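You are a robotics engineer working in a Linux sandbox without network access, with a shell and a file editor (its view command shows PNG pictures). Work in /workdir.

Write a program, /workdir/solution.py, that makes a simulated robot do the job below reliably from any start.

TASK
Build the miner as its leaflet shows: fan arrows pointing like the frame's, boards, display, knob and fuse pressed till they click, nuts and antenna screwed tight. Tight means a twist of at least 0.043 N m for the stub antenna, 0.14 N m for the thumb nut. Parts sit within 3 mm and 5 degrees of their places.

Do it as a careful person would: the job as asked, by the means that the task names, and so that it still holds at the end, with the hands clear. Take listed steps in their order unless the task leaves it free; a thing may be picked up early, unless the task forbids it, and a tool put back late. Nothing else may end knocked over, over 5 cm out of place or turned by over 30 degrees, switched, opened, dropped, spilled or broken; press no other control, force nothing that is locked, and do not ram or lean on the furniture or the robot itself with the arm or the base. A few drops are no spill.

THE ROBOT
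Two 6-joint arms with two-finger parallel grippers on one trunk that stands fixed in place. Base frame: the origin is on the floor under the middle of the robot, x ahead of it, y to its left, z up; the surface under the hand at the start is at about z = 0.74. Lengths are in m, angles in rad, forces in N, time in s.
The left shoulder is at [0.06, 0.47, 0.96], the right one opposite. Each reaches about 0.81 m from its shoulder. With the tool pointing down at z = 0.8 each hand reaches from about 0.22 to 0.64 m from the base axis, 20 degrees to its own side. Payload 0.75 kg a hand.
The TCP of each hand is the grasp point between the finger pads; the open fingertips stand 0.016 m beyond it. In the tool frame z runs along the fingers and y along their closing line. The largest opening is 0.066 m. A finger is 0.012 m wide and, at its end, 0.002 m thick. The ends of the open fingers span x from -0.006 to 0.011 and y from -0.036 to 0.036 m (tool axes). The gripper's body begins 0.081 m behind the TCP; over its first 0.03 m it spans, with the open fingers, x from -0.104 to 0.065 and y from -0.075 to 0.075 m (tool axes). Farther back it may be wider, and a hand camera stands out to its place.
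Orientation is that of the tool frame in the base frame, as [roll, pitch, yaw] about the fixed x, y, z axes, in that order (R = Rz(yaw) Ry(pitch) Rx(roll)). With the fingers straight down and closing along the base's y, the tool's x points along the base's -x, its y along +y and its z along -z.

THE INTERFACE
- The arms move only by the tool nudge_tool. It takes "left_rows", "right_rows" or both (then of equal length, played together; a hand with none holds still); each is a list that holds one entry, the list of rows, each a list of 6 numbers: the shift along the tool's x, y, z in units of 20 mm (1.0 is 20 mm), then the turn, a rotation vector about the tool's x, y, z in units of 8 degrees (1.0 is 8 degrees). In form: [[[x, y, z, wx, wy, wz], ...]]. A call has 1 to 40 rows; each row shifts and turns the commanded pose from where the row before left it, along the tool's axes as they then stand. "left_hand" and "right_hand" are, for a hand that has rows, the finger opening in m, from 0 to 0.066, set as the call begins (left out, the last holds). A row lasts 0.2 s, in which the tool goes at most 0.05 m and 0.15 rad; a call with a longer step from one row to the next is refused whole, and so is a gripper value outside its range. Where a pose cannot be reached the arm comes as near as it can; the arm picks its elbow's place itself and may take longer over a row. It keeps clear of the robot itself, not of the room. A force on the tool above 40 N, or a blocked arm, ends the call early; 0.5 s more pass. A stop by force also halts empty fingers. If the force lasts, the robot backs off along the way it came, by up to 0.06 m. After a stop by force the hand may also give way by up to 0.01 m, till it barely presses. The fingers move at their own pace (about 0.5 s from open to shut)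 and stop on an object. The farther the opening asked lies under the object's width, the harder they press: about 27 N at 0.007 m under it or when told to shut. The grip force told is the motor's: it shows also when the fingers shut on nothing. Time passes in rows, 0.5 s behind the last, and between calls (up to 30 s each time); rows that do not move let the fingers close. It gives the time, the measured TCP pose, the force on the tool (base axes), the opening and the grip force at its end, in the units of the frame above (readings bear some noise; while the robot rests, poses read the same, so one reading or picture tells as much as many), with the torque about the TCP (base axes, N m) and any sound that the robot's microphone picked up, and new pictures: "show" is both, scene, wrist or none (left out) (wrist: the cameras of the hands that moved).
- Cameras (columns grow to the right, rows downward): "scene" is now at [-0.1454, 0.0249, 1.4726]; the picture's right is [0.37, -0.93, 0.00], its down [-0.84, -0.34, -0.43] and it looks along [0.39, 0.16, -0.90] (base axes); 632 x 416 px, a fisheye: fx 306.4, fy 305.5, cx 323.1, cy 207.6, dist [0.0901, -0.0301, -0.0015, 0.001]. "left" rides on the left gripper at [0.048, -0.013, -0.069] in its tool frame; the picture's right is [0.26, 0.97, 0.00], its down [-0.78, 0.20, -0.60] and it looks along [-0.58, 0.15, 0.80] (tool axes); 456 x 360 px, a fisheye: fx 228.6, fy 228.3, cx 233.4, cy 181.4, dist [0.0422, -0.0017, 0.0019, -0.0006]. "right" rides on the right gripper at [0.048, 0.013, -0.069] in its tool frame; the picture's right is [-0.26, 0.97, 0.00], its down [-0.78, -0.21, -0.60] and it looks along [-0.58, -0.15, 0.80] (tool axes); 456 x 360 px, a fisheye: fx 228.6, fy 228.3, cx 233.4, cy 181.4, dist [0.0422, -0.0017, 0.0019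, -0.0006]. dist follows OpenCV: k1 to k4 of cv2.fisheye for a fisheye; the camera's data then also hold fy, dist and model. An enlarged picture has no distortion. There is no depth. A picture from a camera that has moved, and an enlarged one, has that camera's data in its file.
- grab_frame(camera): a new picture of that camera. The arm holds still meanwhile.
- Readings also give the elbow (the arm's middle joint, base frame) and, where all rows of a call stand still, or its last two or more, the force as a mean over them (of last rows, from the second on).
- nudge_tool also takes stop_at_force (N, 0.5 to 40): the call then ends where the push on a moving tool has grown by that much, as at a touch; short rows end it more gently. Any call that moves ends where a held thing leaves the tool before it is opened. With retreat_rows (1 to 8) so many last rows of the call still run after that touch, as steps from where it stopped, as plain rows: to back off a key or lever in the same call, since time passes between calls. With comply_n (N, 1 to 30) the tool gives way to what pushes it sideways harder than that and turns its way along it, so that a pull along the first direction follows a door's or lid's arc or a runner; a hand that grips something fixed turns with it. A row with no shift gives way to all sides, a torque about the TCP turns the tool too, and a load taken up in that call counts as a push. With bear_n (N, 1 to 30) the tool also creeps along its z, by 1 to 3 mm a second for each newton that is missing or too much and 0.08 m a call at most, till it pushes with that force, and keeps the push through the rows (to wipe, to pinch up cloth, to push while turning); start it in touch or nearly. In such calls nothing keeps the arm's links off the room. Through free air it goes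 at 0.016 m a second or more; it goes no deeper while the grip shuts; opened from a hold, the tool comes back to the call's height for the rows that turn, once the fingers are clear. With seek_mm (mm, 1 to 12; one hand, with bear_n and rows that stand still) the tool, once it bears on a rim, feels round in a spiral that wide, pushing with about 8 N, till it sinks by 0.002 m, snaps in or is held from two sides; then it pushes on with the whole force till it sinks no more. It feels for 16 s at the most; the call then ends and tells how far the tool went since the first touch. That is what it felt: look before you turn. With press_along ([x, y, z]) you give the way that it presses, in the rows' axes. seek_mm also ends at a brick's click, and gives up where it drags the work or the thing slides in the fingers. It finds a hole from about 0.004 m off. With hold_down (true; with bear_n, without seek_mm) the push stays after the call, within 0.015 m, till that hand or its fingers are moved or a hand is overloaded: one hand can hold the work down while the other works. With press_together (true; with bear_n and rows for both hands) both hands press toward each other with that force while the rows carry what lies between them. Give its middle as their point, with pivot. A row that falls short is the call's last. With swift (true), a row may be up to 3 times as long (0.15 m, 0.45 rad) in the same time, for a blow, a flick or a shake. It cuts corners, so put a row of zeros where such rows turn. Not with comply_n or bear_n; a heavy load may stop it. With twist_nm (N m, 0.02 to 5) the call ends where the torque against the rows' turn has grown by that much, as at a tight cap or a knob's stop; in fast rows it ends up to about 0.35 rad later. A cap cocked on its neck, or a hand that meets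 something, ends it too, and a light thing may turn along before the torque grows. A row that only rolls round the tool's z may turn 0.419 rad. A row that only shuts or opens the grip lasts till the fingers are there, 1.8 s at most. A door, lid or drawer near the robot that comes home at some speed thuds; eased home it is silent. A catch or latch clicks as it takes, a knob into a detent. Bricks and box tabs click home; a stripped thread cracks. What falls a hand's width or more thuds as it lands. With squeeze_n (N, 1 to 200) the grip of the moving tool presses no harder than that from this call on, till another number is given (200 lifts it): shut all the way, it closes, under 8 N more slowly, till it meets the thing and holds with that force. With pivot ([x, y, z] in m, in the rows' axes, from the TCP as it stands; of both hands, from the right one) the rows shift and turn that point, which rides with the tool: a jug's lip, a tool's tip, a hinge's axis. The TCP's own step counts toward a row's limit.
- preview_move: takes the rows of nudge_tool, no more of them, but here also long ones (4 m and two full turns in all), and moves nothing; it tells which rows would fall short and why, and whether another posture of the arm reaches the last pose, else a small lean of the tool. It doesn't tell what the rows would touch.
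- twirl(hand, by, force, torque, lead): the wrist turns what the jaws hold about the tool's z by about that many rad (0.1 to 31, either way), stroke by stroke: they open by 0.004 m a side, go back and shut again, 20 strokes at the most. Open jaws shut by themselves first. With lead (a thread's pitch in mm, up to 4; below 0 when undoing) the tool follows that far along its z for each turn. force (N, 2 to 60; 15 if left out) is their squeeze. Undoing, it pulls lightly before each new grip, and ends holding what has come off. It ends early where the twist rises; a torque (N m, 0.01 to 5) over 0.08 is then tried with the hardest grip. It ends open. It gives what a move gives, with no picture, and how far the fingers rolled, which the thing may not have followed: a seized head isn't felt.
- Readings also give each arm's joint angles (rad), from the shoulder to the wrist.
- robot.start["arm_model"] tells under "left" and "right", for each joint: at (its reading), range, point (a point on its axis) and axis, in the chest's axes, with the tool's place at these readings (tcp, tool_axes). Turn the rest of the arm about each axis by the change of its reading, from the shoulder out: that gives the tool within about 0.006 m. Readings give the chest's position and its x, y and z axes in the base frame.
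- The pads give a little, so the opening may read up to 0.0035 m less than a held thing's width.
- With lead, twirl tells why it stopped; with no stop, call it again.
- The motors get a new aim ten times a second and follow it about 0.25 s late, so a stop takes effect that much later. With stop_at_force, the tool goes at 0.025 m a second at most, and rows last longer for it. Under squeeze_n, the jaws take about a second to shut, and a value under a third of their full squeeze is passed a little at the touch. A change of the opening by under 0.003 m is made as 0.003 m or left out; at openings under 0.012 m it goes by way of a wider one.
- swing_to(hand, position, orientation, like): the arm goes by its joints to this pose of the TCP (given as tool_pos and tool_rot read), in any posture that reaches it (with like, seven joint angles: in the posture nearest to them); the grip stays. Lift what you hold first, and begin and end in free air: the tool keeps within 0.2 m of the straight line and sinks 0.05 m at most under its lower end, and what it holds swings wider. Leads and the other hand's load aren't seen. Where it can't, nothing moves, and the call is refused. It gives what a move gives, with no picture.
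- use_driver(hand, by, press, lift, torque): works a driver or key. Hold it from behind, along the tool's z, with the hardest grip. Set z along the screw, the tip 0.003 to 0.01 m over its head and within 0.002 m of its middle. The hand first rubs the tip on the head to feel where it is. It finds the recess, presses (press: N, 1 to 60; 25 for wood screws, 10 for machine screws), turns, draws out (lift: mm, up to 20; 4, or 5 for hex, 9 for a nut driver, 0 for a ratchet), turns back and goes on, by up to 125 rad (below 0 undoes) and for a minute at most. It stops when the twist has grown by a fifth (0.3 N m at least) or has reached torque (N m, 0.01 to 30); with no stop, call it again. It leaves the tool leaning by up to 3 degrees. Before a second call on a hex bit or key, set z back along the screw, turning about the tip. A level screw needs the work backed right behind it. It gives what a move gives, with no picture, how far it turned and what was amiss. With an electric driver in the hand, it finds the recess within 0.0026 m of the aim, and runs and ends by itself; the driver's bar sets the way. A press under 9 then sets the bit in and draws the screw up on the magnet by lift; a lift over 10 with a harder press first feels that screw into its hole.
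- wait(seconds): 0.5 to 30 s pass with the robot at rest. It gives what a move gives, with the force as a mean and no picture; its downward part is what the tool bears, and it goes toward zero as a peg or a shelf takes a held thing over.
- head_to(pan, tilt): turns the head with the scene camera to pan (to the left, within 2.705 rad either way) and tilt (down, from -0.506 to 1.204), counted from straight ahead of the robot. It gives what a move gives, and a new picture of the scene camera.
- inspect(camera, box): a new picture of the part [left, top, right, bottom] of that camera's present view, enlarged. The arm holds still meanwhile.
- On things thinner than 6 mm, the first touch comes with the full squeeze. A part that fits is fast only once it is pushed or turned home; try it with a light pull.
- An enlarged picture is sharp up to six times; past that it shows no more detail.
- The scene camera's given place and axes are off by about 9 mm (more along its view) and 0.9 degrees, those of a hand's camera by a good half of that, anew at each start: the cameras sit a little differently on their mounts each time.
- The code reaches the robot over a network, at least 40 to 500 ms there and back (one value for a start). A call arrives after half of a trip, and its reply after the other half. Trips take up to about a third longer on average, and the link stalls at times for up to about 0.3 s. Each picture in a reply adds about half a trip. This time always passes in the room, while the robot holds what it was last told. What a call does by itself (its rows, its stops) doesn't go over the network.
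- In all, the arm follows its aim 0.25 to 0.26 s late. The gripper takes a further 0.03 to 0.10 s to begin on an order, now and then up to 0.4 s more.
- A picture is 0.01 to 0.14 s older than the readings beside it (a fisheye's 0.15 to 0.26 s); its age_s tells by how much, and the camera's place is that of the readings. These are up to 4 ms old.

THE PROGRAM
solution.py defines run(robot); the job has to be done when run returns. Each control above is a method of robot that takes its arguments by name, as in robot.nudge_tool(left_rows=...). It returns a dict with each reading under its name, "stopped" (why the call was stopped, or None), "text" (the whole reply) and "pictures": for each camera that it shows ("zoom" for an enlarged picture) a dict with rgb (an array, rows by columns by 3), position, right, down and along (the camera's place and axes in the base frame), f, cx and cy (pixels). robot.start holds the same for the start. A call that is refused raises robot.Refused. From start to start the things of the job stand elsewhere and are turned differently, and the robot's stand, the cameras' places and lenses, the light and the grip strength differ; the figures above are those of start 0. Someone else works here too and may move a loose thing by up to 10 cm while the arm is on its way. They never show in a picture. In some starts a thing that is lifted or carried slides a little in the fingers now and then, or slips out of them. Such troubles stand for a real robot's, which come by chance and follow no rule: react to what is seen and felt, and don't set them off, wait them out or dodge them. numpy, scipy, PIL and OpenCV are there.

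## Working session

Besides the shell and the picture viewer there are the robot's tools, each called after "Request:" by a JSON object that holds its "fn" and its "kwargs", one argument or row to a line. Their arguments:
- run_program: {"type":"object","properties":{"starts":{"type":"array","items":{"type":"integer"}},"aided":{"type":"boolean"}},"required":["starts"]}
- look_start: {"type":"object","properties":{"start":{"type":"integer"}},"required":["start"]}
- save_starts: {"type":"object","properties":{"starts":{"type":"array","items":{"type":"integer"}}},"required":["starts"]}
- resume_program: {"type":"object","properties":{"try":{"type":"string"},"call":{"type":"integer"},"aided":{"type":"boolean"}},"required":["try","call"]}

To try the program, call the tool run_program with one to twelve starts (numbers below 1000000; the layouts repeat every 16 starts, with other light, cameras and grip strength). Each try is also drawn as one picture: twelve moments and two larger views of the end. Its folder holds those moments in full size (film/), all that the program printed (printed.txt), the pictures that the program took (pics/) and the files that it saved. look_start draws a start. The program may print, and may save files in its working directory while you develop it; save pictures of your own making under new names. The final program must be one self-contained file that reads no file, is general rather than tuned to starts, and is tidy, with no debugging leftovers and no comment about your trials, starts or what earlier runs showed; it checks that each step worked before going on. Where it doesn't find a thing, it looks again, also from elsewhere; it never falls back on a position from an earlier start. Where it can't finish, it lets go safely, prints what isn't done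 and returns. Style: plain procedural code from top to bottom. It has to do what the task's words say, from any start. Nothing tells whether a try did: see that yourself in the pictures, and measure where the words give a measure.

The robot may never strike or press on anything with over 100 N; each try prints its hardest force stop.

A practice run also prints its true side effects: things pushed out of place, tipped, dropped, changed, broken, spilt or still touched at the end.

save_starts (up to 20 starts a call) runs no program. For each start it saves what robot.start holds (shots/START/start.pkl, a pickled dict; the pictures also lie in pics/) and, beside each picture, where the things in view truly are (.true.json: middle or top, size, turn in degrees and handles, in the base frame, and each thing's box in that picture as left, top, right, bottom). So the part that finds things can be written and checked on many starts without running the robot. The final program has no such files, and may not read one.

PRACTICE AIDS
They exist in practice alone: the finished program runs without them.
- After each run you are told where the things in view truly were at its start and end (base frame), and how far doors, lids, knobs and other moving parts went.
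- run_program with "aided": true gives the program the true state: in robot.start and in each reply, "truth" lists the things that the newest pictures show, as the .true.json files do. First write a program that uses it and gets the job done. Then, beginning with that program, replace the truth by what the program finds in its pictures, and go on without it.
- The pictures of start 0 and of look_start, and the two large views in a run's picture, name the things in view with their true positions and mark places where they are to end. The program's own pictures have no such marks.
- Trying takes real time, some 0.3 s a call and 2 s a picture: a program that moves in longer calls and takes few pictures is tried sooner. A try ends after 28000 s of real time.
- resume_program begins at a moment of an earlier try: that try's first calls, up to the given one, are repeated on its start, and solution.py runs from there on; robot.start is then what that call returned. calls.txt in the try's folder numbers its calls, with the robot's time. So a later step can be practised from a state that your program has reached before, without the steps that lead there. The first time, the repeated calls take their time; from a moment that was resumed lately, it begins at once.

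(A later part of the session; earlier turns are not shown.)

```bash
cd /workdir; cat src/75_handle.py; cat dev/t_tq.py
```

```text
# ---------------------------------------------------------------- picking up and setting down

def look_at(job, arm, thing):
    """Where a loose thing is, by the camera of the hand that is over it."""
    k = thing.kind
    height, level = (1.5, 0.7) if thing.rack or on_table(k, thing.T) is not thing.T else (3.5, 6)
    shot, T = shoot(job, arm.eye, apply(thing.T, thing.model.outline), 9), thing.T
    for slack in (12, 4) if shot else ():
        item = sought(thing.model, T, spread((slack / 2, slack / 2, height), (level, level, slack / 2)), slack)
        locate(job, arm, [shot], [item], known_things(job, [thing]))
        T = item.T
        if slack < 5 and item.score > 0.42:
            turned = T @ at(R=rz(np.pi))
            return turned if k.name == "fan" and fits_better(shot, k.model, T, turned, hands(job)) else T
    shot = None if thing.rack else shoot(job, arm.eye, thing.T[:3, 3], 120)
    if shot:
        forget(job, thing)
        add_missing(job, sort_colours(shot))
    raise Trouble("the %s is not where it was" % k.name)


def widest_opening(job, arm, T, width, most=20):
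    """How wide the fingers are best opened about a thing at the tool pose T."""
    scene = obstacles(job)
    openings = [min(o, 66) for o in np.linspace(width + most, least_opening(width), 5)]
    rooms = [distances(carried(T, hand_dots(arm.side, round(o))[0]), scene).min() for o in openings]
    return next(o for o, room in zip(openings, rooms) if room > min(4 * MM, max(rooms) - 0.3 * MM))


def way_out(T):
    """The direction nearest to straight up in which the fingers slide off a thing."""
    return unit(UP - T[2, 1] * T[:3, 1])


def descend(job, arm, T, height, opening):
    """Brings the open fingers down round a thing to the tool pose T, after lining them up `height` over it."""
    way, tips = way_out(T), FINGERTIPS[:3, 3] + np.array([[-10, 0, 0], [10, 0, 0]]) * MM
    line(job, arm, shifted(T, (height + 10) * MM * way), opening=opening)
    arm.bias = np.zeros(6)
    arrive(job, arm, shifted(T, height * MM * way), tips, 1.2)
    for k in range(3):
        glide(job, arm, posture(arm, moved(T, arm.bias)))
        aside, over = lack(arm, T, tips)
        log('    descend', k, round(over, 1), round(aside, 1))  #D
        if k == 2 or (aside < 1.6 and -1.2 < over < 0.9):
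            return
        arm.bias = np.clip(arm.bias + 0.8 * gap(tool(arm), T), -MOST_BIAS, MOST_BIAS)
        nudge(job, arm, height * way)


def take_hold(job, plan):
    """Brings a hand to a loose thing and shuts the fingers on it."""
    arm, thing, k = plan.arm, plan.thing, plan.thing.kind
    grasp, width, height = k.grasps[plan.grasp], k.widths[plan.grasp], clearance(thing)
    T = thing.T @ plan.start @ grasp
    over = posture(arm, shifted(T, height * MM * way_out(T)))
    make_way(job, arm, [over, posture(arm, T)])
    travel(job, arm, over, calm=True, opening=widest_opening(job, arm, true_tool(arm, over), width, 45))
    seen = look_at(job, arm, thing)
    shift = gap(thing.T, seen)
    if thing.rack:
        move_group([thing.rack] + racked(job, thing.rack), shifted(thing.rack.T, shift[:3]))
    thing.T = on_table(k, seen)
    if len(k.turns) > 2:
        seen = pose(seen[:3, 3], rz(-shift[5]) @ thing.T[:3, :3])
    elif thing.rack:
        seen = pose(seen[:3, 3], rz(heading(seen)))
    T = seen @ plan.start @ grasp
    if norm(shift[3:]) > 45 * DEG or np.isinf(strain(arm, T)):
        raise Trouble("the %s lies otherwise than it seemed to" % k.name)
    askew = abs(np.sin(2 * heading(plan.start))) > 0.1 and len(k.turns) <= 2
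    opening = widest_opening(job, arm, shifted(T, (thing.T - seen)[:3, 3]), width + 8 * askew)
    descend(job, arm, T, height - 15, opening)
    actual = gap(pose(), inv(T) @ tool(arm))
    set_fingers(job, arm, 0)
    log('  gripped', k.name, round(arm.opening, 1), 'of', width, arm.squeeze, mmdeg(actual))  #D
    if not max(width - 4.5, 0.35) < arm.opening < width + 1.5:
        let_go(job, arm, opening, height)
        raise Trouble("the fingers missed the %s" % k.name)
    arm.width, arm.grasp, arm.grip = width, plan.grasp, inv(grasp @ moved(pose(), actual * (1, 0, 1, 0, 1, 0)))


def pick(job, plan):
    arm, thing = plan.arm, plan.thing
    take_hold(job, plan)
    arm.held, thing.state, thing.rack = thing, "held", None
    lift_clear(job, arm, 38)


def lift_clear(job, arm, least):
    """Raises a hand straight up, by `least` millimetres or as much more as it takes to be free."""
    heights = np.arange(least, 125, 12)
    postures = posture(arm, raised(true_tool(arm, arm.goal), heights))
    room = np.where(leeway(arm, postures) > -0.05, np.minimum(arm_room(job, arm, postures), 9 * MM), -np.inf)
    if heights[room.argmax()]:
        line(job, arm, raised(true_tool(arm, arm.goal), heights[room.argmax()]), pace=6)


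def draw_rack(job, plan, shift):
    """Slides a rack over the table by one of the parts that stand in it."""
    arm, rack = plan.arm, plan.thing.rack
    take_hold(job, plan)
    start = tool(arm)
    line(job, arm, shifted(true_tool(arm, arm.goal), shift), pace=2.5)
    move_group([rack] + racked(job, rack), shifted(rack.T, (tool(arm) - start)[:3, 3]))
    let_go(job, arm, least_opening(arm.width), clearance(plan.thing))


def let_go(job, arm, opening, height):
    arm.held = None
    set_fingers(job, arm, opening, rows=3)
    line(job, arm, shifted(tool(arm), height * MM * way_out(tool(arm))), pace=6)


def in_hand(arm, looseness=1):
    doubt = spread((2 * looseness, 1, 2 * looseness), (1, 3 * looseness, 1), tool(arm)[:3, :3])
    return sought(arm.held.model, tool(arm) @ arm.grip, doubt, 6 * looseness)


def set_down(job, arm, spot):
    thing = arm.held
    over = posture(arm, raised(spot, 28) @ inv(arm.grip))
    make_way(job, arm, [over, posture(arm, spot @ inv(arm.grip))])
    travel(job, arm, over, pace=1.0, calm=True)
    part = in_hand(arm)
    shots = [shoot(job, eye, apply(part.T, thing.model.outline)) for eye in (arm.eye, job.head)]
    locate(job, arm, [s for s in shots if s], [part])
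    if part.score > 0.4:
        arm.grip = inv(tool(arm)) @ part.T
    T = spot @ inv(arm.grip)
    sunk = max(0, (true_tool(arm, arm.goal) - tool(arm))[2, 3] / MM)
    line(job, arm, raised(T, 6 + sunk), raised(T, sunk - 4), pace=4)
    line(job, arm, raised(T, -3), pace=2)
    thing.T, thing.state = pose((*(tool(arm) @ arm.grip)[:2, 3], spot[2, 3]), spot[:3, :3]), "loose"
    let_go(job, arm, widest_opening(job, arm, T, arm.width, 14), clearance(thing))


# ---------------------------------------------------------------- fitting a part

def measure(job, work, part, slack):
    """Looks at a part and at its seat with all three cameras. Gives the part's pose on the seat."""
    k, base = work.thing.kind, work.base
    mouth = raised(work.local @ work.seat, min(k.depth, max(0, (part.T - work.local @ work.seat)[2, 3] / MM)))
    points = np.vstack([apply(part.T, k.model.outline), apply(mouth, k.model.outline[::2])])
    shots = [shoot(job, eye, points, 26) for eye in (other(job, work.arm).eye, job.head, work.arm.eye)]
    others = [t for t in miner(job) if t is not work.thing]
    whole = model([s for t in others if t is base or t.kind.base == base.name for s in placed(t.model, inv(base.T) @ t.T)])
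    around = [(t.model, t.T) for t in others if t is not base and t.kind.base != base.name]
    target = sought(whole, base.T, spread((slack / 3, slack / 3, 1), (0.3, 0.3, slack / 6)), slack)
    for _ in range(2):
        locate(job, work.arm, [s for s in shots if s], [part, target], around)
        if max(norm(item.step[:3]) / MM + norm(item.step[3:]) / DEG for item in (part, target)) < 2.5:
            break
        part.slack = target.slack = 3
    job.doubt = 4 if target.score > 0.36 else 10
    if target.score <= 0.36:
        raise Trouble("the %s is not where it was" % base.name)
    move_group(miner(job), target.T @ inv(base.on_frame))
    work.local = target.T
    return inv(work.local @ work.seat) @ part.T


def measure_held(job, work):
    """Finds how the part sits in the hand, where it may have slid, and gives its pose on the seat."""
    arm, k = work.arm, work.thing.kind
    for looseness in (1, 3):
        part = in_hand(arm, looseness)
        placed_at = measure(job, work, part, job.doubt)
        if part.score > 0.5:
            break
    if part.score < 0.33:
        raise Trouble("the %s is not seen in the hand" % k.name)
    log('  grip change', mmdeg(gap(pose(), inv(tool(arm) @ arm.grip) @ part.T)), 'on seat', mmdeg(gap(pose(), placed_at)))  #D
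    if len(k.turns) > 2:
        upright = (tool(arm) @ arm.grip)[:3, :3]
        turned = log_rot(upright.T @ part.T[:3, :3])
        part.T = pose(part.T[:3, 3], upright @ exp_rot(turned * (1, 1, 0) * (norm(turned[:2]) > 3 * DEG)))
    arm.grip = inv(tool(arm)) @ part.T
    return placed_at


def over_seat(work, mm):
    """The tool pose that holds the part so high over its seat."""
    return raised(work.local @ work.seat, mm) @ inv(work.arm.grip)


def pin_errors(k, placed_at):
    """How far the worst pin is beside its place, and how high the highest is over it, in millimetres."""
    error = (apply(placed_at, k.pins) - k.pins) / MM
    return norm(error[:, :2]).max(), error[:, 2].max()


def dip_in(job, work, offset):
    """Lines the held part up over its seat and dips it in gently. Tells whether it is seen to have entered."""
    arm, k = work.arm, work.thing.kind
    gripping = k.push and k.depth < 20
    dip = 1.5 if gripping else 4.5 if k.depth > 20 else 3
    T = shifted(over_seat(work, k.depth + 2.5), offset)
    arrive(job, arm, T, apply(arm.grip, k.pins), 0.5)
    nudge(job, arm, ((T - tool(arm))[2, 3] / MM - 2.5 - dip) * UP)
    if gripping:
        bear(job, arm, arm.q, -9 * UP, rest=2)
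    log('  poke', offset / MM, pin_errors(k, inv(work.local @ work.seat) @ tool(arm) @ arm.grip), arm.force)  #D
    aside, height = pin_errors(k, measure_held(job, work))
    log('  poked', aside, height - k.depth)  #D
    return aside < min(1.8, 0.2 + 0.8 * (k.depth - height)) and height < k.depth - 0.8


def goes_home(job, work):
    """Takes a part that has entered down to its seat, unless it is screwed there. Tells whether it got there."""
    k = work.thing.kind
    if k.twist:
        return True
    rest = lower(job, work, k.drop)
    return rest < 9 and press(job, work) if k.push else rest < 2.4


def insert(job, work):
    """Puts the held part in, feeling round for the place if it does not go in where it is seen to belong."""
    arm, k = work.arm, work.thing.kind
    arm.bias = np.zeros(6)
    for attempt, radius in enumerate((0, 0, 0, 0, 0.8, 0.8, 0.8, 1.2, 1.2, 1.5, 1.5)):
        entered = dip_in(job, work, radius * MM * rz(2.4 * attempt)[0])
        if entered and goes_home(job, work):
            return
        line(job, arm, raised(true_tool(arm, arm.goal), (over_seat(work, k.depth + 7) - tool(arm))[2, 3] / MM), pace=5, calm=entered)
        if entered:
            measure_held(job, work)
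    raise Trouble("the %s does not go in" % k.name)


def lower(job, work, height):
    """Slides the held part down in its guides. Gives how much it lacks of being `height` over its seat."""
    arm = work.arm
    while True:
        left = (tool(arm) - over_seat(work, height))[2, 3] / MM
        step = min(left, 22)
        if left < 0.6:
            return left
        glide(job, arm, posture(arm, moved(over_seat(work, height + left - step - 0.5), arm.bias)))
        rest = (tool(arm) - over_seat(work, height))[2, 3] / MM
        log('  lower', round(left, 1), '->', round(rest, 1), mmdeg(gap(over_seat(work, height), tool(arm))), arm.force)  #D
        if step == left or rest > left - step + 5:
            return rest


def press(job, work):
    """Pushes down, harder and harder, till it clicks. Tells whether it has."""
    arm, q = work.arm, work.arm.q.copy()
    for force in np.arange(10, work.thing.kind.push + 1, 6):
        sunk = posture(arm, raised(true_tool(arm, q), (tool(arm) - true_tool(arm, q))[2, 3] / MM))
        stopped = bear(job, arm, sunk, -force * UP, rest=2)["stopped"]
        log('  press', force, mmdeg(gap(true_tool(arm, q), tool(arm))), arm.force, job.clicks > work.clicks)  #D
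        if stopped or job.clicks > work.clicks:
            break
    if arm.sure:
        arm.goal, arm.lead = posture(arm, raised(true_tool(arm, q), (tool(arm) - true_tool(arm, q))[2, 3] / MM)), np.zeros(6)
        bear(job, arm, arm.goal, 0 * UP)
    return job.clicks > work.clicks


def rolled(arm, q, angle):
    """The posture q with the wrist at `angle`, counted in the direction that tightens a thread."""
    return np.r_[q[:5], -arm.side * angle]


def hold_down(job, arm, work, busy):
    """Sets a hand's shut fingers on the deck, away from the seat, so that the miner cannot slide or turn."""
    spots = [(x, y, 2) for x in (-76, -50, 0, 50, 76) for y in (-36, -12, 12)] + [(x, 30, 27.9) for x in (-26, 26)]
    spots = apply(work.local, np.array(spots) * MM)
    n, yaw, lean = (a.ravel() for a in np.meshgrid(range(len(spots)), np.arange(0, 360, 20) * DEG, np.arange(-45, 46, 15) * DEG))
    T = pose(spots[n] + 5 * MM * np.abs(np.sin(lean))[:, None] * UP, pointing_down(yaw, lean)) @ inv(FINGERTIPS)
    cost = np.maximum(strain(arm, T), strain(arm, raised(T, 30))) + (0.15 / norm(spots[n] - (work.local @ work.seat)[:3, 3])) ** 2
    away = norm((T @ at(z=-120))[:, :2, 3] - (work.local @ work.seat)[:2, 3])
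    order = [i for i in np.argsort(cost) if np.isfinite(cost[i]) and away[i] > 0.15]
    for first in range(0, len(order), 40):
        batch = T[order[first:first + 40]]
        room = arm_room(job, arm, posture(arm, raised(batch, 10)), 0, busy)
        if room.max() > 7 * MM:
            T = batch[np.minimum(room, 8 * MM).argmax()]
            log('  hold down', (inv(work.local) @ T @ FINGERTIPS)[:3, 3] / MM, T[:3, 2], room.max() / MM, first)  #D
            set_fingers(job, arm, 0, rows=2)
            travel(job, arm, posture(arm, raised(T, 30)))
            glide(job, arm, posture(arm, raised(T, 6)))
            glide(job, arm, posture(arm, raised(T, -2)))
            return bear(job, arm, arm.q, -12 * UP)
    log('  NO HELPER')  #D
    return travel(job, arm, PARKED)


def on_thread(work, place):
    """The pose of the part that is being screwed down, on the upright axis through `place`."""
    k = work.thing.kind
    return raised(pose((*place[:2, 3], (work.local @ work.seat)[2, 3])), max(k.run - work.turned, 0) * k.pitch / (2 * np.pi))


def round_thread(work, place, angle):
    """The tool pose that holds that part with the wrist at `angle`."""
    yaw = heading(true_tool(work.arm, rolled(work.arm, work.arm.q, angle)))
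    return on_thread(work, place) @ at(R=rz(yaw)) @ work.thing.kind.grasps[0]


def grip_again(job, work, angle):
    """Lets go of a part that is on its thread, turns the wrist back to `angle` and takes it in the middle of the pads."""
    arm, k = work.arm, work.thing.kind
    for attempt in range(3):
        part = sought(k.model, on_thread(work, tool(arm) @ arm.grip), spread((3, 3, 0.7 + attempt), 0.3), 8 + 4 * attempt)
        set_fingers(job, arm, arm.width + 16, rows=2)
        shots = [shoot(job, eye, apply(part.T, k.model.outline), 14) for eye in (arm.eye, job.head)[:attempt + 1]]
        locate(job, arm, [s for s in shots if s], [part])
        if part.score < 0.35:
            continue
        T = round_thread(work, part.T, angle)
        log('    nut off home', (part.T - work.local @ work.seat)[:3, 3] / MM)  #D
        glide(job, arm, posture(arm, moved(T, arm.bias)))
        aside, over = lack(arm, T, FINGERTIPS[None, :3, 3])
        if aside > 1.5 or not -1.5 < over < 2:
            arrive(job, arm, T, FINGERTIPS[None, :3, 3], 1.2)
        set_fingers(job, arm, 0, rows=3)
        arm.grip = inv(k.grasps[0])
        if arm.opening > arm.width - 3:
            return
    raise Trouble("the %s is not on its thread" % k.name)


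def stroke(job, work):
    """Turns the gripped part on, in short steps once it may get snug. Tells whether it resisted or made the fingers slip."""
    arm, k = work.arm, work.thing.kind
    twists, needed = [], int(0.2 / k.twist)
    while (angle := -arm.side * arm.goal[5]) < STROKE - 0.1:
        step = min(STROKE - angle, max(k.run - 4 - work.turned, 0.45))
        work.turned += step
        glide(job, arm, posture(arm, moved(raised(round_thread(work, work.local @ work.seat, angle + step), -1), arm.bias)))
        log('    turned', round(work.turned, 1), arm.twist, arm.opening, arm.force)  #D
        (work.idle if work.turned < k.run - 3.9 else twists).append(arm.twist)
        if len(twists) >= needed and np.mean(twists[-needed:]) > min(np.median(work.idle), 0.08) + 1.2 * k.twist:
            return True
        if arm.opening < arm.width - 2.4:
            return work.turned > k.run - 8
    return False


def screw(job, work):
    """Turns a part down its thread till it has resisted a good deal more than its twist in two grips running."""
    arm, k, helper = work.arm, work.thing.kind, other(job, work.arm)
    sweep = [rolled(arm, arm.q, angle) for angle in np.linspace(-STROKE, STROKE, 9)]
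    make_way(job, arm, sweep)
    work.turned, work.idle, firm = 0.0, [0.04], 0
    stroke(job, work)
    hold_down(job, helper, work, sweep)
    arm.held = None
    forget(job, work.thing)
    stage(job, 'held', work)  #D
    while firm < 2 and work.turned < k.run + 22:
        grip_again(job, work, max(-arm.side * arm.q[5] - 2.2, -STROKE) if firm else -STROKE)
        firm = firm + 1 if stroke(job, work) else 0
    set_fingers(job, arm, arm.width + 16, rows=2)
    nudge(job, helper, 30 * UP)
    if firm < 2:
        raise Stuck("the %s does not get tight" % k.name)
    job.things.append(work.thing)


def leave_fitted(job, work):
    """Lets go of a part on its seat and looks whether it stays there."""
    arm, thing, k = work.arm, work.thing, work.thing.kind
    thing.T, thing.on_frame = work.base.T @ work.seat, work.base.on_frame @ work.seat
    thing.state, thing.place = "fitted", work.place
    let_go(job, arm, widest_opening(job, arm, thing.T @ inv(arm.grip), arm.width, 12), max(clearance(thing), 40))
    part = sought(k.model, work.local @ work.seat, spread(2.5, 2), 7)
    placed_at = measure(job, work, part, 10 if k.twist else 4)
    log('  FITTED', k.name, mmdeg(gap(pose(), placed_at)), round(part.score, 2))  #D
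    top = k.pins * (1, 1, 0) + k.model.high * UP
    if not (k.push or k.twist) and part.score > 0.45 and norm(apply(placed_at, top) - top).max() > 3 * MM:
        thing.T, thing.state = part.T, "loose"
        raise Trouble("the %s does not sit right" % k.name)


def fit_part(job, plan):
    arm, thing, k = plan.arm, plan.thing, plan.thing.kind
    base = fitted(job, k.base)[0]
    work = Record(arm=arm, thing=thing, base=base, local=base.T, place=plan.place, seat=k.seats[plan.place] @ plan.turned)
    busy = [posture(arm, over_seat(work, mm)) for mm in (k.depth + 12, 0, k.depth / 2, k.depth + 40)]
    make_way(job, arm, busy)
    travel(job, arm, posture(arm, over_seat(work, k.depth + 30)), pace=1.0, rest=0)
    line(job, arm, over_seat(work, k.depth + 14), pace=5, calm=True)
    watch(job, other(job, arm), apply(raised(work.local @ work.seat, k.depth + 5), k.pins), busy)
    work.clicks = job.clicks
    stage(job, 'hover', work)  #D
    measure_held(job, work)
    insert(job, work)
    if k.twist:
        screw(job, work)
    leave_fitted(job, work)
def nut_truth(job, where):
    ts=[t for t in job.reply.get('truth',[]) if t['name']=='thumb nut' and t['centre'][2]>0.8]
    return [(round(t['yaw'],1), np.round(np.array(t['centre'])*1000,1)) for t in ts]
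def run(robot):
    job=restore(robot,'065_start49/cp_05*held*'); work=job.work; arm=work.arm; k=work.thing.kind=KINDS['thumb nut']
    while work.turned<31:
        grip_again(job,work,-STROKE); stroke(job,work)
    stage(job,'late',work)
    for g in range(4):
        grip_again(job,work,-STROKE); angle=-STROKE
        for n in range(12 if g==0 else 6):
            angle+=0.4; work.turned+=0.4
            glide(job, arm, posture(arm, moved(raised(round_thread(work, work.local @ work.seat, angle), -1), arm.bias)))
            a=[arm.twist]; d=[(arm.aim[5]-arm.q[5])*20]
            for r in (1,4,4):
                play(job,arm,[],rest=r,**({'show':'wrist'} if r==1 else {})); a.append(arm.twist); d.append((arm.aim[5]-arm.q[5])*20)
                if r==1: tr=nut_truth(job,0)
            log('TQ',round(work.turned,1),np.round(a,2),np.round(d,2),round(arm.opening,1),arm.force,tr)
run=guarded(run)
```

Request:
{"fn": "resume_program", "kwargs": {
  "try": "065_start49",
  "call": 570,
  "aided": true
}}

```text
start 49: the program ran to its end; ended at 1533 s after 164 calls; force stops 0; side effects: mn deck is still touched; mn nut0 is still touched; picture: runs/066_start49/film.png
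truly, at the start (base frame, m): miner frame middle [0.464, -0.045, 0.786], turned -47.0 degrees; case fan middle [0.278, 0.193, 0.77], turned 158.0 degrees; case fan middle [0.326, 0.386, 0.77], turned 111.0 degrees; fan guard middle [0.443, 0.18, 0.78], turned -101.0 degrees; fan guard middle [0.471, 0.175, 0.78], turned -101.0 degrees; copper bus bar middle [0.456, -0.37, 0.744], turned 20.0 degrees; copper bus bar middle [0.29, -0.539, 0.744], turned 178.0 degrees; side panel middle [0.498, 0.17, 0.784], turned -101.0 degrees; side panel middle [0.526, 0.165, 0.784], turned -101.0 degrees; top deck middle [0.274, -0.244, 0.76], turned -59.0 degrees; hash board middle [0.239, 0.076, 0.78], turned -117.0 degrees; hash board middle [0.271, 0.06, 0.78], turned -117.0 degrees; hash board middle [0.303, 0.044, 0.78], turned -117.0 degrees; thumb nut middle [0.527, -0.167, 0.746], turned 77.0 degrees; thumb nut middle [0.462, -0.469, 0.746], turned -149.0 degrees; control board middle [0.601, -0.346, 0.748], turned -150.0 degrees
truly, at the end (base frame, m): miner frame middle [0.366, -0.04, 0.786], turned 56.0 degrees; case fan middle [0.403, 0.016, 0.784], turned 56.0 degrees; case fan middle [0.328, -0.095, 0.784], turned 56.0 degrees; fan guard middle [0.411, 0.027, 0.789], turned -34.0 degrees; fan guard middle [0.321, -0.107, 0.789], turned -34.0 degrees; copper bus bar middle [0.382, -0.015, 0.819], turned -124.0 degrees; side panel middle [0.332, -0.018, 0.785], turned -124.0 degrees; side panel middle [0.398, -0.062, 0.785], turned -124.0 degrees; top deck middle [0.365, -0.04, 0.838], turned 56.0 degrees; hash board middle [0.35, -0.03, 0.786], turned 57.0 degrees; hash board middle [0.369, -0.042, 0.786], turned 57.0 degrees; hash board middle [0.387, -0.054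, 0.786], turned 56.0 degrees; thumb nut middle [0.359, -0.119, 0.833], turned 31.0 degrees; thumb nut middle [0.462, -0.469, 0.746], turned -149.0 degrees; control board middle [0.601, -0.346, 0.748], turned -150.0 degrees; fuse middle [0.366, -0.444, 0.752], turned -102.0 degrees
```

```bash
cd /workdir; cat src/55_motion.py src/52_kinds.py src/80_job.py dev/hooks.py
```

```text
# ---------------------------------------------------------------- talking to the robot

def read_pose(reply, name):
    return pose(reply[name + "_tool_pos"], Rotation.from_euler("xyz", reply[name + "_tool_rot"]).as_matrix())


def take_readings(job, reply):
    for arm in job.arms:
        told = np.delete(reply[arm.name + "_joint angles"], 2)
        solved = joints_for(arm.side, read_pose(reply, arm.name))
        arm.q = solved if np.abs(solved - told).max() < 1.0 * DEG else told
        arm.opening = reply[arm.name + "_opening"] / MM
        arm.squeeze = reply[arm.name + "_finger_force"]
        arm.force = np.array(reply[arm.name + "_contact_force"])
        arm.twist = reply[arm.name + "_torque"][2]


def call(job, control, **arguments):
    reply = getattr(job.robot, control)(**arguments)
    called(job, control, arguments, reply)  #D
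    if control != "inspect":
        take_readings(job, reply)
        job.clicks += "snap" in reply["text"] or "click" in reply["text"]
        for arm in job.arms if reply["stopped"] else ():
            lose_aim(arm)
    return reply


def tool(arm):
    return true_tool(arm, arm.q)


def other(job, arm):
    return job.arms[arm is job.arms[0]]


# ---------------------------------------------------------------- moving an arm

def on_grid(T):
    """A pose as the robot stores it, so that the commanded pose can be followed without drift."""
    angles = np.round(Rotation.from_matrix(T[:3, :3]).as_euler("xyz"), 3)
    return np.round(T[:3, 3], 4), angles


def aim_pose(arm, aim):
    p, angles = on_grid(tool_at(arm.side, aim))
    return pose(p, Rotation.from_euler("xyz", angles).as_matrix())


def rows_to(A, B):
    step = gap(A, B)
    n = int(max(norm(step[:3]) / 0.048, norm(step[3:]) / 0.145)) + 1
    rows = []
    for k in range(n):
        R = moved(A, step * k / n)[:3, :3]
        rows.append(np.r_[R.T @ step[:3] / 0.02, R.T @ step[3:] / (8 * DEG)] / n)
    return rows


def play(job, arm, aims, rest=1, opening=None, **options):
    """Commands the joint angles `aims`, a row each, and then stands still for `rest` rows."""
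    rows = []
    for aim in aims:
        rows += rows_to(aim_pose(arm, arm.aim), aim_pose(arm, aim))
        arm.aim = aim
    rows += [np.zeros(6)] * rest
    if opening is not None:
        options[arm.name + "_hand"] = float(np.clip(opening, 0, 66)) * MM
    while rows:
        reply = call(job, "nudge_tool", **{arm.name + "_rows": [np.array(rows[:40]).tolist()]}, **options)
        rows = rows[40:]
        if reply["stopped"]:
            break
    return reply


def lose_aim(arm):
    """After the robot has moved the command by itself, it is known only from the readings."""
    arm.goal, arm.lead, arm.sure = arm.q.copy(), np.zeros(6), False
    arm.aim = arm.goal - sag(arm.side, arm.goal)


def lead_to(arm, q):
    """The command for the next posture, which lies ahead of it by the joints' sag and friction."""
    arm.lead = np.clip(arm.lead + 3 * (q - arm.goal), -PLAY, PLAY)
    arm.goal = q
    return q - sag(arm.side, q) + arm.lead


def check_grip(job, reply):
    for arm in job.arms:
        if arm.held and (arm.opening < max(arm.width - 6, 0.35) or "left the" in (reply["stopped"] or "")):
            thing, arm.held = arm.held, None
            job.things = [t for t in job.things if t is not thing]
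            raise Trouble("the %s has slipped from the %s hand" % (thing.name, arm.name))


def glide(job, arm, q):
    """Goes straight to a posture by the joints, which is exact and also makes the commanded pose known."""
    aim = lead_to(arm, q)
    p, angles = on_grid(tool_at(arm.side, aim))
    try:
        reply = call(job, "swing_to", hand=arm.name, position=p.tolist(), orientation=angles.tolist(),
                     like=np.insert(aim, 2, 0).tolist())
        if not reply["stopped"]:
            arm.aim, arm.sure = aim, True
    except job.robot.Refused as e:
        log('  REFUSED', e)  #D
        reply = play(job, arm, np.linspace(arm.aim, aim, int(np.abs(aim - arm.aim).max() / 0.13) + 2)[1:])
    check_grip(job, reply)


def follow(job, arm, path, calm=False, **options):
    """Takes the joints through a path of postures.

    With `calm` the command falls back at the end, so that the arm does not creep on while pictures are taken."""
    aims = [lead_to(arm, q) for q in path]
    if calm:
        aims += [aims[-1]] * 3 + [aims[-1] - 0.8 * arm.lead]
        arm.lead = 0.2 * arm.lead
    check_grip(job, play(job, arm, aims, **options))


def eased(n):
    t = np.arange(1, n + 1) / n
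    return t - 0.8 * np.sin(2 * np.pi * t) / (2 * np.pi)


def straight(arm, start, T, pace):
    """The postures of a straight line between two tool poses, about `pace` millimetres apart."""
    step = gap(start, T)
    n = int(max(norm(step[:3]) / (pace * MM), norm(step[3:]) / min(0.08, pace * DEG))) + 1
    return posture(arm, np.array([moved(start, t * step) for t in eased(n)]))


def line(job, arm, *stations, pace=8, **options):
    """Goes in straight lines through some tool poses."""
    path = np.vstack([straight(arm, A, B, pace) for A, B in zip((true_tool(arm, arm.goal), *stations), stations)])
    if leeway(arm, path).min() < -0.1:
        raise Trouble("a straight move leaves the arm's reach")
    follow(job, arm, path, **options)


def set_fingers(job, arm, opening, rows=4, **options):
    return play(job, arm, [], rest=rows, opening=opening, **options)


def nudge(job, arm, shift):
    glide(job, arm, posture(arm, shifted(true_tool(arm, arm.goal), shift * MM)))


def lack(arm, T, points):
    """How far some points of the tool are beside, and how far over, where they would be at the pose T, in millimetres."""
    error = (apply(tool(arm), points) - apply(T, points)) / MM
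    return norm(error[:, :2]).max(), error[:, 2].mean()


def arrive(job, arm, T, points, within):
    """Comes down to the tool pose T, again and again, till the readings put `points` where they belong.

    Each stroke turns every joint through its friction in the same way, so what it lacks repeats and can be learnt."""
    down = posture(arm, T) - posture(arm, raised(T, 9))
    way = np.where((down < -0.1 * DEG) & (np.arange(6) != 1), -1, 1)
    stroke = way * np.maximum(way * down, LEAST_STROKE)
    for k in range(10):
        q = posture(arm, moved(T, arm.bias))
        glide(job, arm, q - stroke)
        glide(job, arm, q)
        aside, over = lack(arm, T, points)
        log('    arrive', k, round(over, 1), round(aside, 1))  #D
        if aside < within * (1 + 0.1 * k) and abs(over) < 1.2:
            return
        arm.bias = np.clip(arm.bias + max(1 / (k + 1), 0.3) * gap(tool(arm), T), -MOST_BIAS, MOST_BIAS)


def bear(job, arm, q, force, **options):
    """Commands the posture q and as much beyond it as the joints give way when the tool pushes with `force`."""
    reached = tool_at(arm.side, q + np.vstack([np.zeros(6), 1e-5 * np.eye(6)]))
    tips = carried(reached, FINGERTIPS[None, :3, 3])[:, 0]
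    torque = (tips[1:] - tips[0]) @ force / 1e-5
    aim = q - sag(arm.side, q) + torque / STIFFNESS + np.clip(torque / STIFFNESS, -PLAY, PLAY)
    return play(job, arm, arm.aim + eased(3)[:, None] * (aim - arm.aim), **options)

# ---------------------------------------------------------------- how each part is held and where it belongs

LEANS = (0, -10, 10, -20, 20, -30, 30, -38, 38, -46, 46)


def grasps(width, x, y, z, closings, leans=LEANS, ahead=0.0, lying=pose(), fine=True):
    """Grasps with the fingertips over (x, y) and their lowest corner at the height z of a part at the pose `lying`.

    Those that are not `fine` serve only to move it on the table."""
    return [(inv(lying) @ at(x, y, z + 5 * abs(np.sin(lean * DEG)), pointing_down(yaw * DEG, lean * DEG))
             @ at(ahead) @ inv(FINGERTIPS), width, fine) for yaw in closings for lean in leans]


def kind(name, m, holds, turns=1, base=None, seats=(), depth=0, pins=((0, 0, 0),), drop=0, rests=(pose(),), push=0, twist=0,
         run=0, pitch=0.8):
    """A sort of part, which looks the same after each of `turns` even turns and lies on the table at the poses `rests`.

    It goes to the `seats` on its `base`, where its `pins` enter `depth` millimetres higher up. There it is let go
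    `drop` millimetres short, or it needs a push or a twist."""
    poses, widths, fine = map(np.array, zip(*holds))
    return Record(name=name, model=m, dots=dotted(m, 6), grasps=poses, widths=widths, fine=fine, base=base,
                  seats=np.array(seats), turns=at(R=rz(np.arange(turns) * 2 * np.pi / turns)), depth=depth,
                  pins=np.array(pins) * MM, drop=drop, rests=rests, push=push, twist=twist, run=run, pitch=pitch)


FUSE_FLAT = at(0, 12.5, 2.5, rx(90 * DEG))
DISPLAY_AT_REST = at(0, 0, -2.1, rx(21.3 * DEG))
KINDS = {k.name: k for k in (
    kind("frame", FRAME, grasps(7.6, 0, 0, 9, (0, 180), LEANS[:5])),
    kind("fan", FAN, grasps(20, 0, 0, 45, (90, -90)), 1, "frame", [at(a * 66.55, 0, 14) for a in BOTH], 70,
         ((0, -30, 0), (0, 30, 0)), drop=1),
    kind("fan guard", GUARD, grasps(2.5, 0, 0, 59, (0,), LEANS[:7]), 2, "frame",
         [at(a * 80.7, 0, 14, rz(90 * DEG)) for a in BOTH], 70, ((-32, 0, 0), (32, 0, 0)), drop=4, rests=()),
    kind("hash board", BOARD, grasps(1.7, -5, 0, 51, (0, 180), LEANS[:5]), 1, "frame", [at(0, y, 10.5) for y in (0, 22, -22)], 36.4,
         ((-51, 0, 7), (51, 0, 7)), rests=(), push=34),
    kind("bus bar", BAR, grasps(12, 0, 0, 1.5, (0,)) + grasps(60, 0, 0, 1.5, (90,), fine=False), 2, "frame", [at(a * 30, 0, 74.8, rz(90 * DEG)) for a in BOTH], 7.7,
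         ((-22, 0, 0), (22, 0, 0))),
    kind("side panel", PANEL, grasps(3.2, 0, 0, 63, (0,), LEANS[:9]), 2, "frame", [at(0, a * 39.5, 6.2) for a in BOTH], 77.8,
         ((-60, 0, 0), (60, 0, 0)), drop=2, rests=()),
    kind("deck", DECK, grasps(7.6, 0, 30, 14, (0, 180)), 1, "frame", [at(0, 0, 84)], 8.4, ((-70, -38, 0), (70, 38, 0))),
    kind("thumb nut", NUT, grasps(19.8, 0, 0, 5.5, (0,), ahead=1.5), 18, "deck", [at(a * 70, a * 38, 2) for a in BOTH], 6.4,
         twist=0.14, run=36),
    kind("control board", CONTROL, grasps(6, -10, 6, 2.6, (0, 180), LEANS[:7])
         + grasps(16.4, -10, 6, 2.6, (90, -90), fine=False) + grasps(6, -10, 6, 2.6, (0, 180), LEANS[7:], fine=False), 1, "deck", [at(-6, -16, 8.4)], 4.1,
         ((-28, 16, 0), (28, -16, 0)), push=30),
    kind("display", DISPLAY, grasps(36, 0, 3, 4.5, (90, -90))
         + grasps(20, 0, -2.8, 1.5, (0, 180), lying=DISPLAY_AT_REST, fine=False), 1, "control board", [at(-10, 0, 3.2)], 5.6,
         ((-6, 6, 0), (6, 6, 0)), rests=(DISPLAY_AT_REST,), push=30),
    kind("knob", KNOB, grasps(15.8, 0, 0, 3, (0,), ahead=1), 18, "control board", [at(20, 2, 8)], 9.1, push=30),
    kind("antenna", ANTENNA, grasps(12.6, 0, 0, 11, (0,), ahead=1.5), 18, "deck", [at(-64, 24, 5)], 5.3, twist=0.043, run=18),
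    kind("fuse", FUSE, grasps(5, 0, 0, 9, (0,), LEANS[:5]) + grasps(19.1, 0, 0, 9, (90,), LEANS[:5])
         + grasps(19.1, 0, 1, 0.7, (90, -90), lying=FUSE_FLAT) + grasps(18.7, 0, 3, 0.7, (0, 180), lying=FUSE_FLAT, fine=False),
         2, "deck", [at(59, -22, 5.5)], 6.5, ((-7, 0, 0), (7, 0, 0)),
         rests=(FUSE_FLAT,), push=30))}


# ---------------------------------------------------------------- the job

COVERS = ("deck", "control board")


def carry_out(job, plan):
    if not np.isfinite(plan.cost):
        raise Trouble("no hand can take the part where it has to go")
    log('PLAN', plan.thing.name, plan.arm.name, 'grasp', plan.grasp, 'cost', round(plan.cost, 1), plan.thing.T[:2, 3], None if plan.spot is None else plan.spot[:2, 3])  #D
    job.surveyed = False
    if plan.thing.state == "loose":
        pick(job, plan)
    if plan.spot is None:
        fit_part(job, plan)
    else:
        set_down(job, plan.arm, plan.spot)


def aside_plan(job, thing, reserved=()):
    """The easiest way to put a thing where it is handy and in nobody's way."""
    return ferry_plan(job, thing, resting_spots(thing.kind), onward_costs(job, thing, (0, 0)), reserved)


def lying_on(job, thing):
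    above = apply(thing.T, thing.kind.dots) + np.arange(2, 30, 3)[:, None, None] * MM * UP
    return [t for name in COVERS for t in loose(job, name)
            if t is not thing and thing.name != "deck" and distances(above, [(t.model, t.T)]).min() < 1 * MM]


def hindrances(job, name):
    """The loose parts that may hide or hem in the parts of this sort, the likeliest first."""
    if not loose(job, name):
        return [t for cover_name in COVERS for t in loose(job, cover_name) if on_table(t.kind, t.T) is t.T]
    dots = np.vstack([apply(t.T, t.kind.dots) for t in loose(job, name)])
    movable = [t for t in job.things if t.state == "loose" and t.name != name and t.kind and t.kind.rests]
    gaps = [distances(dots, [(t.model, t.T)]).min() for t in movable]
    return [t for part in loose(job, name) for t in lying_on(job, part)] + [movable[i] for i in np.argsort(gaps) if gaps[i] < 45 * MM]


def next_plan(job, name):
    """The next move toward fitting a part of this sort. Things are set down only on a table that has just been surveyed."""
    for held in [arm.held for arm in job.arms if arm.held]:
        return best_plan(job, [held]) if held.name == name else aside_plan(job, held)
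    if not loose(job, name) and job.surveyed:
        look_around(job, name)
    free = [t for t in loose(job, name) if not lying_on(job, t)]
    plan = best_plan(job, free) if free else Record(cost=np.inf)
    if not job.surveyed and (np.isinf(plan.cost) or plan.spot is not None):
        survey(job)
        return next_plan(job, name)
    for thing in hindrances(job, name):
        if np.isinf(plan.cost):
            plan = aside_plan(job, thing, [(t.model, t.T) for t in [thing]])
    if np.isinf(plan.cost):
        raise Trouble(("no hand can take the %s to its place" if loose(job, name) else "a %s is not to be found") % name)
    return plan


def free_racks(job):
    """Draws a rack away from the robot's stand if the fingers could not get at all that is in it."""
    for rack in [t for t in job.things if t.state == "fixed" and len(racked(job, t)) > 1]:
        parts = racked(job, rack)
        lacks = STAND.high[0] + 37 * MM - min(t.T[0, 3] for t in parts)
        if lacks > 0:
            shifts = min(lacks + 6 * MM, 32 * MM) * np.array([(1, y, 0) for y in (0, 0.5, -0.5, 0.9, -0.9)])
            room = footprint_room(table_map(obstacles(job, [rack] + parts)[1:]), rack.model, shifted(rack.T, shifts))
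            plan = easiest_pick(job, max(parts, key=lambda t: t.T[0, 3]))
            log('DRAW', rack.name, shifts[np.minimum(room, 10 * MM).argmax()] / MM, room / MM)  #D
            draw_rack(job, plan, shifts[np.minimum(room, 10 * MM).argmax()])


def find_frame(job):
    for held in [arm.held for arm in job.arms if arm.held]:
        carry_out(job, aside_plan(job, held))
    if not job.surveyed:
        survey(job)
    look_around(job, "frame")
    if lacking(job, "frame"):
        raise Trouble("the frame is not to be found")
    return loose(job, "frame")[0]


def get_ready(job):
    """Learns the errors of arms and cameras, and then takes stock of the table."""
    frame = find_frame(job)
    for arm in job.arms:
        sight_fingers(job, arm)
    learn_errors(job, frame, 9)
    job.things = [frame]
    survey(job)
    for name in RACKED:
        look_around(job, name)
    stage(job, 'ready')  #D


def set_up_frame(job):
    """Brings the frame to where both hands reach it, first clearing that place."""
    frame = find_frame(job)
    free_racks(job)
    place, done = work_place(job, frame), []
    for thing in [t for part in place.first for t in lying_on(job, part) + [part]]:
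        if not any(thing is t for t in done):
            carry_out(job, aside_plan(job, thing, [(MINER, place.T)]))
            done.append(thing)
    if place.new:
        carry_out(job, ferry_plan(job, frame, place.T[None], lambda spots, scene: np.zeros(1)))
    if norm((frame.T - landmark(job, job.mark))[:3, 3]) > 20 * MM:
        learn_errors(job, frame, 4)
    frame.state = "fitted"
    stage(job, 'frame')  #D


def fit_all(job, k):
    while free_seats(job, k):
        carry_out(job, next_plan(job, k.name))
        stage(job, k.name.replace(' ', ''))  #D


def get_clear(job):
    """Takes the hands up from whatever they are at, opening those that pinch something without carrying it."""
    for arm in job.arms:
        if not arm.held and arm.squeeze > 5 and arm.opening > 0.35:
            set_fingers(job, arm, arm.opening + 10, rows=3)
        if not arm.sure:
            glide(job, arm, arm.goal)
        lift_clear(job, arm, 0)


def persevere(job, step, *arguments):
    """Does a step of the job. After each mishap it gets clear, takes a fresh look at the table and goes on from there."""
    for attempt in range(7):
        try:
            if attempt:
                get_clear(job)
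                survey(job)
            return step(job, *arguments)
        except Trouble as trouble:
            job.trouble = str(trouble)
            log('TROUBLE', trouble); stage(job, 'trouble')  #D
    raise Stuck(job.trouble)


def run(robot):
    job = new_job(robot)
    persevere(job, get_ready)
    persevere(job, set_up_frame)
    for k in list(KINDS.values())[1:]:
        persevere(job, fit_all, k)
    park(job)

# ======== development aids (not part of the final program)
import pickle, time, os, sys
np.set_printoptions(precision=2, suppress=True, linewidth=220)
LOG = open('log.txt', 'w', buffering=1); T_REAL = time.time(); NPIC = [0]
def log(*a): print(f'[{time.time()-T_REAL:4.0f}]', *a, file=LOG)
def mmdeg(s): return np.r_[s[:3] / MM, s[3:] / DEG].round(2)
def called(job, control, arguments, reply):
    job.calls = getattr(job, 'calls', 0) + 1; job.reply = reply
    extra = [l for l in reply['text'].split('\n') if l and not l.startswith(("stops so far", "clock", 'left_', 'right_', 'chest', 'head', 'left joints', 'right joints'))]
    if (reply['stopped'] or extra) and control not in ('inspect', 'head_to'): log('  call', job.calls, control, reply['stopped'], ' | '.join(e for e in extra if e[-25:] not in (reply['stopped'] or ''))[:300])
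def checkpoint(job, name):
    d = {k: v for k, v in vars(job).items() if k not in ('robot', 'reply')}
    pickle.dump(d, open(f'cp_{name}.pkl', 'wb')); log('checkpoint', name, 'call', job.calls)
def restore(robot, path):
    job = Record(**pickle.load(open(path, 'rb'))); job.robot = robot; take_readings(job, robot.start); return job
def gam(im, g=0.65): return (255 * (im / 255.) ** g).astype(np.uint8)
def overlay(shot, items, k=2, others=()):
    im = cv2.resize(gam(shot.rgb), None, fx=k, fy=k, interpolation=cv2.INTER_CUBIC)
    for n, (m, T) in enumerate(items):
        e = edge_samples(m, T, shot, [x for j, x in enumerate(items) if j != n] + list(others), 700)
        for u, v in (e.uv + 0.5) * k - 0.5: cv2.circle(im, (int(round(u * 16)), int(round(v * 16))), 9, [(255, 0, 255), (0, 255, 255), (255, 0, 0), (0, 80, 255)][n % 4], -1, cv2.LINE_AA, 4)
    return im
def show(name, shot, items=(), others=()):
    if shot is None: return
    NPIC[0] += 1; cv2.imwrite(f'o{NPIC[0]:03d}_{name}.jpg', overlay(shot, items, 1.5, others)[..., ::-1])
def keep(name, shot, **kw):
    if shot is None: return
    NPIC[0] += 1
    pickle.dump(dict(picture=dict(rgb=shot.rgb, f=shot.f, cx=shot.centre[0], cy=shot.centre[1]), T=shot.T, eye=shot.eye.name, **kw), open(f's{NPIC[0]:03d}_{name}.pkl', 'wb'))
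TRACE=[]
def trace(job, arm, *a):
    TRACE.append((arm.name, arm.q.copy(), arm.aim.copy(), *a))
def dump_trace(): pickle.dump(TRACE, open('trace.pkl','wb'))
def true_things(job, layout=0):
    tr=pickle.load(open('/workdir/dev/truth.pkl','rb'))[layout]
    out=[(t['name'],pose((*t['centre'][:2],t['foot_top_z'][0]),rz(t['yaw']*DEG))) for t in tr]
    A=landmark(job,0)@inv(out[0][1])
    return [(n,A@T) for n,T in out]
def log_locate(job, shots, items, terms, around):
    for j, it in enumerate(items):
        log('    locate', j, mmdeg(it.step), ' '.join(f'{s.eye.name[0]}:{t.found.score:.2f}/{t.found.count}/w{t.weight:.1f}' for s, t in zip(shots, terms[j::len(items)])))
    ims=[]
    for k, s in enumerate(shots):
        ims.append(overlay(s, [(t.item.model, t.found.T) for t in terms[k*len(items):(k+1)*len(items)]], 632 / s.size[0], list(around) + hands(job)))
    NPIC[0] += 1; cv2.imwrite(f'o{NPIC[0]:03d}_c{job.calls}.jpg', np.hstack(ims)[..., ::-1])
    pickle.dump(dict(shots=[dict(picture=dict(rgb=s.rgb, f=s.f, cx=s.centre[0], cy=s.centre[1]), T=s.T, eye=s.eye.name) for s in shots],
        items=[(NAME_OF.get(len(i.model.corners)), i.T, i.step) for i in items], around=[(NAME_OF.get(len(m.corners)), T) for m, T in around], hands=[(a.side, a.opening, tool(a)) for a in job.arms]), open(f's{NPIC[0]:03d}.pkl', 'wb'))
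NAME_OF={len(k.model.corners):k.name for k in KINDS.values()}
def stage(job, name, work=None):
    job.work = work; checkpoint(job, f'{job.calls:04d}_{name}')
def restore(robot, path):
    job = Record(**pickle.load(open(glob.glob('/workdir/runs/'+path)[0], 'rb'))); job.robot = robot; take_readings(job, robot.start)
    for t in job.things:
        if t.kind: t.kind = KINDS[t.name]; t.model = t.kind.model
    return job
import glob
def guarded(f):
    def run(robot):
        try: f(robot)
        except Exception:
            import traceback; t = traceback.format_exc().split('\n'); log('ERROR', ' < '.join(l.strip().split(', ',1)[1] for l in t[::-1] if l.startswith('  File')), '::', t[-2]); print(t[-2])
    return run
def log_survey(job, shot):
    log('  survey lacking', [n for n in LOOKS if lacking(job, n)], 'scenery', len(job.scenery), 'strange', len(job.strange), 'blind', len(job.blind))
    NPIC[0] += 1; im = overlay(shot, known_things(job), 1)
    for m, T in job.scenery:
        for a, b in zip(pixels(shot, apply(T, m.starts)), pixels(shot, apply(T, m.ends))): cv2.line(im, tuple(map(int, a)), tuple(map(int, b)), (255, 255, 0), 2)
    for p in pixels(shot, job.blind): cv2.circle(im, tuple(map(int, p)), 3, (255, 255, 255), -1)
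    cv2.imwrite(f'o{NPIC[0]:03d}_survey.jpg', (im[130:880, 200:2200] if shot.size[0] > 1000 else im)[..., ::-1])
    cv2.imwrite(f'p{NPIC[0]:03d}.jpg', shot.rgb[..., ::-1], [cv2.IMWRITE_JPEG_QUALITY, 97]); pickle.dump(dict(f=shot.f, cx=shot.centre[0], cy=shot.centre[1], T=shot.T), open(f'p{NPIC[0]:03d}.pkl', 'wb'))
```

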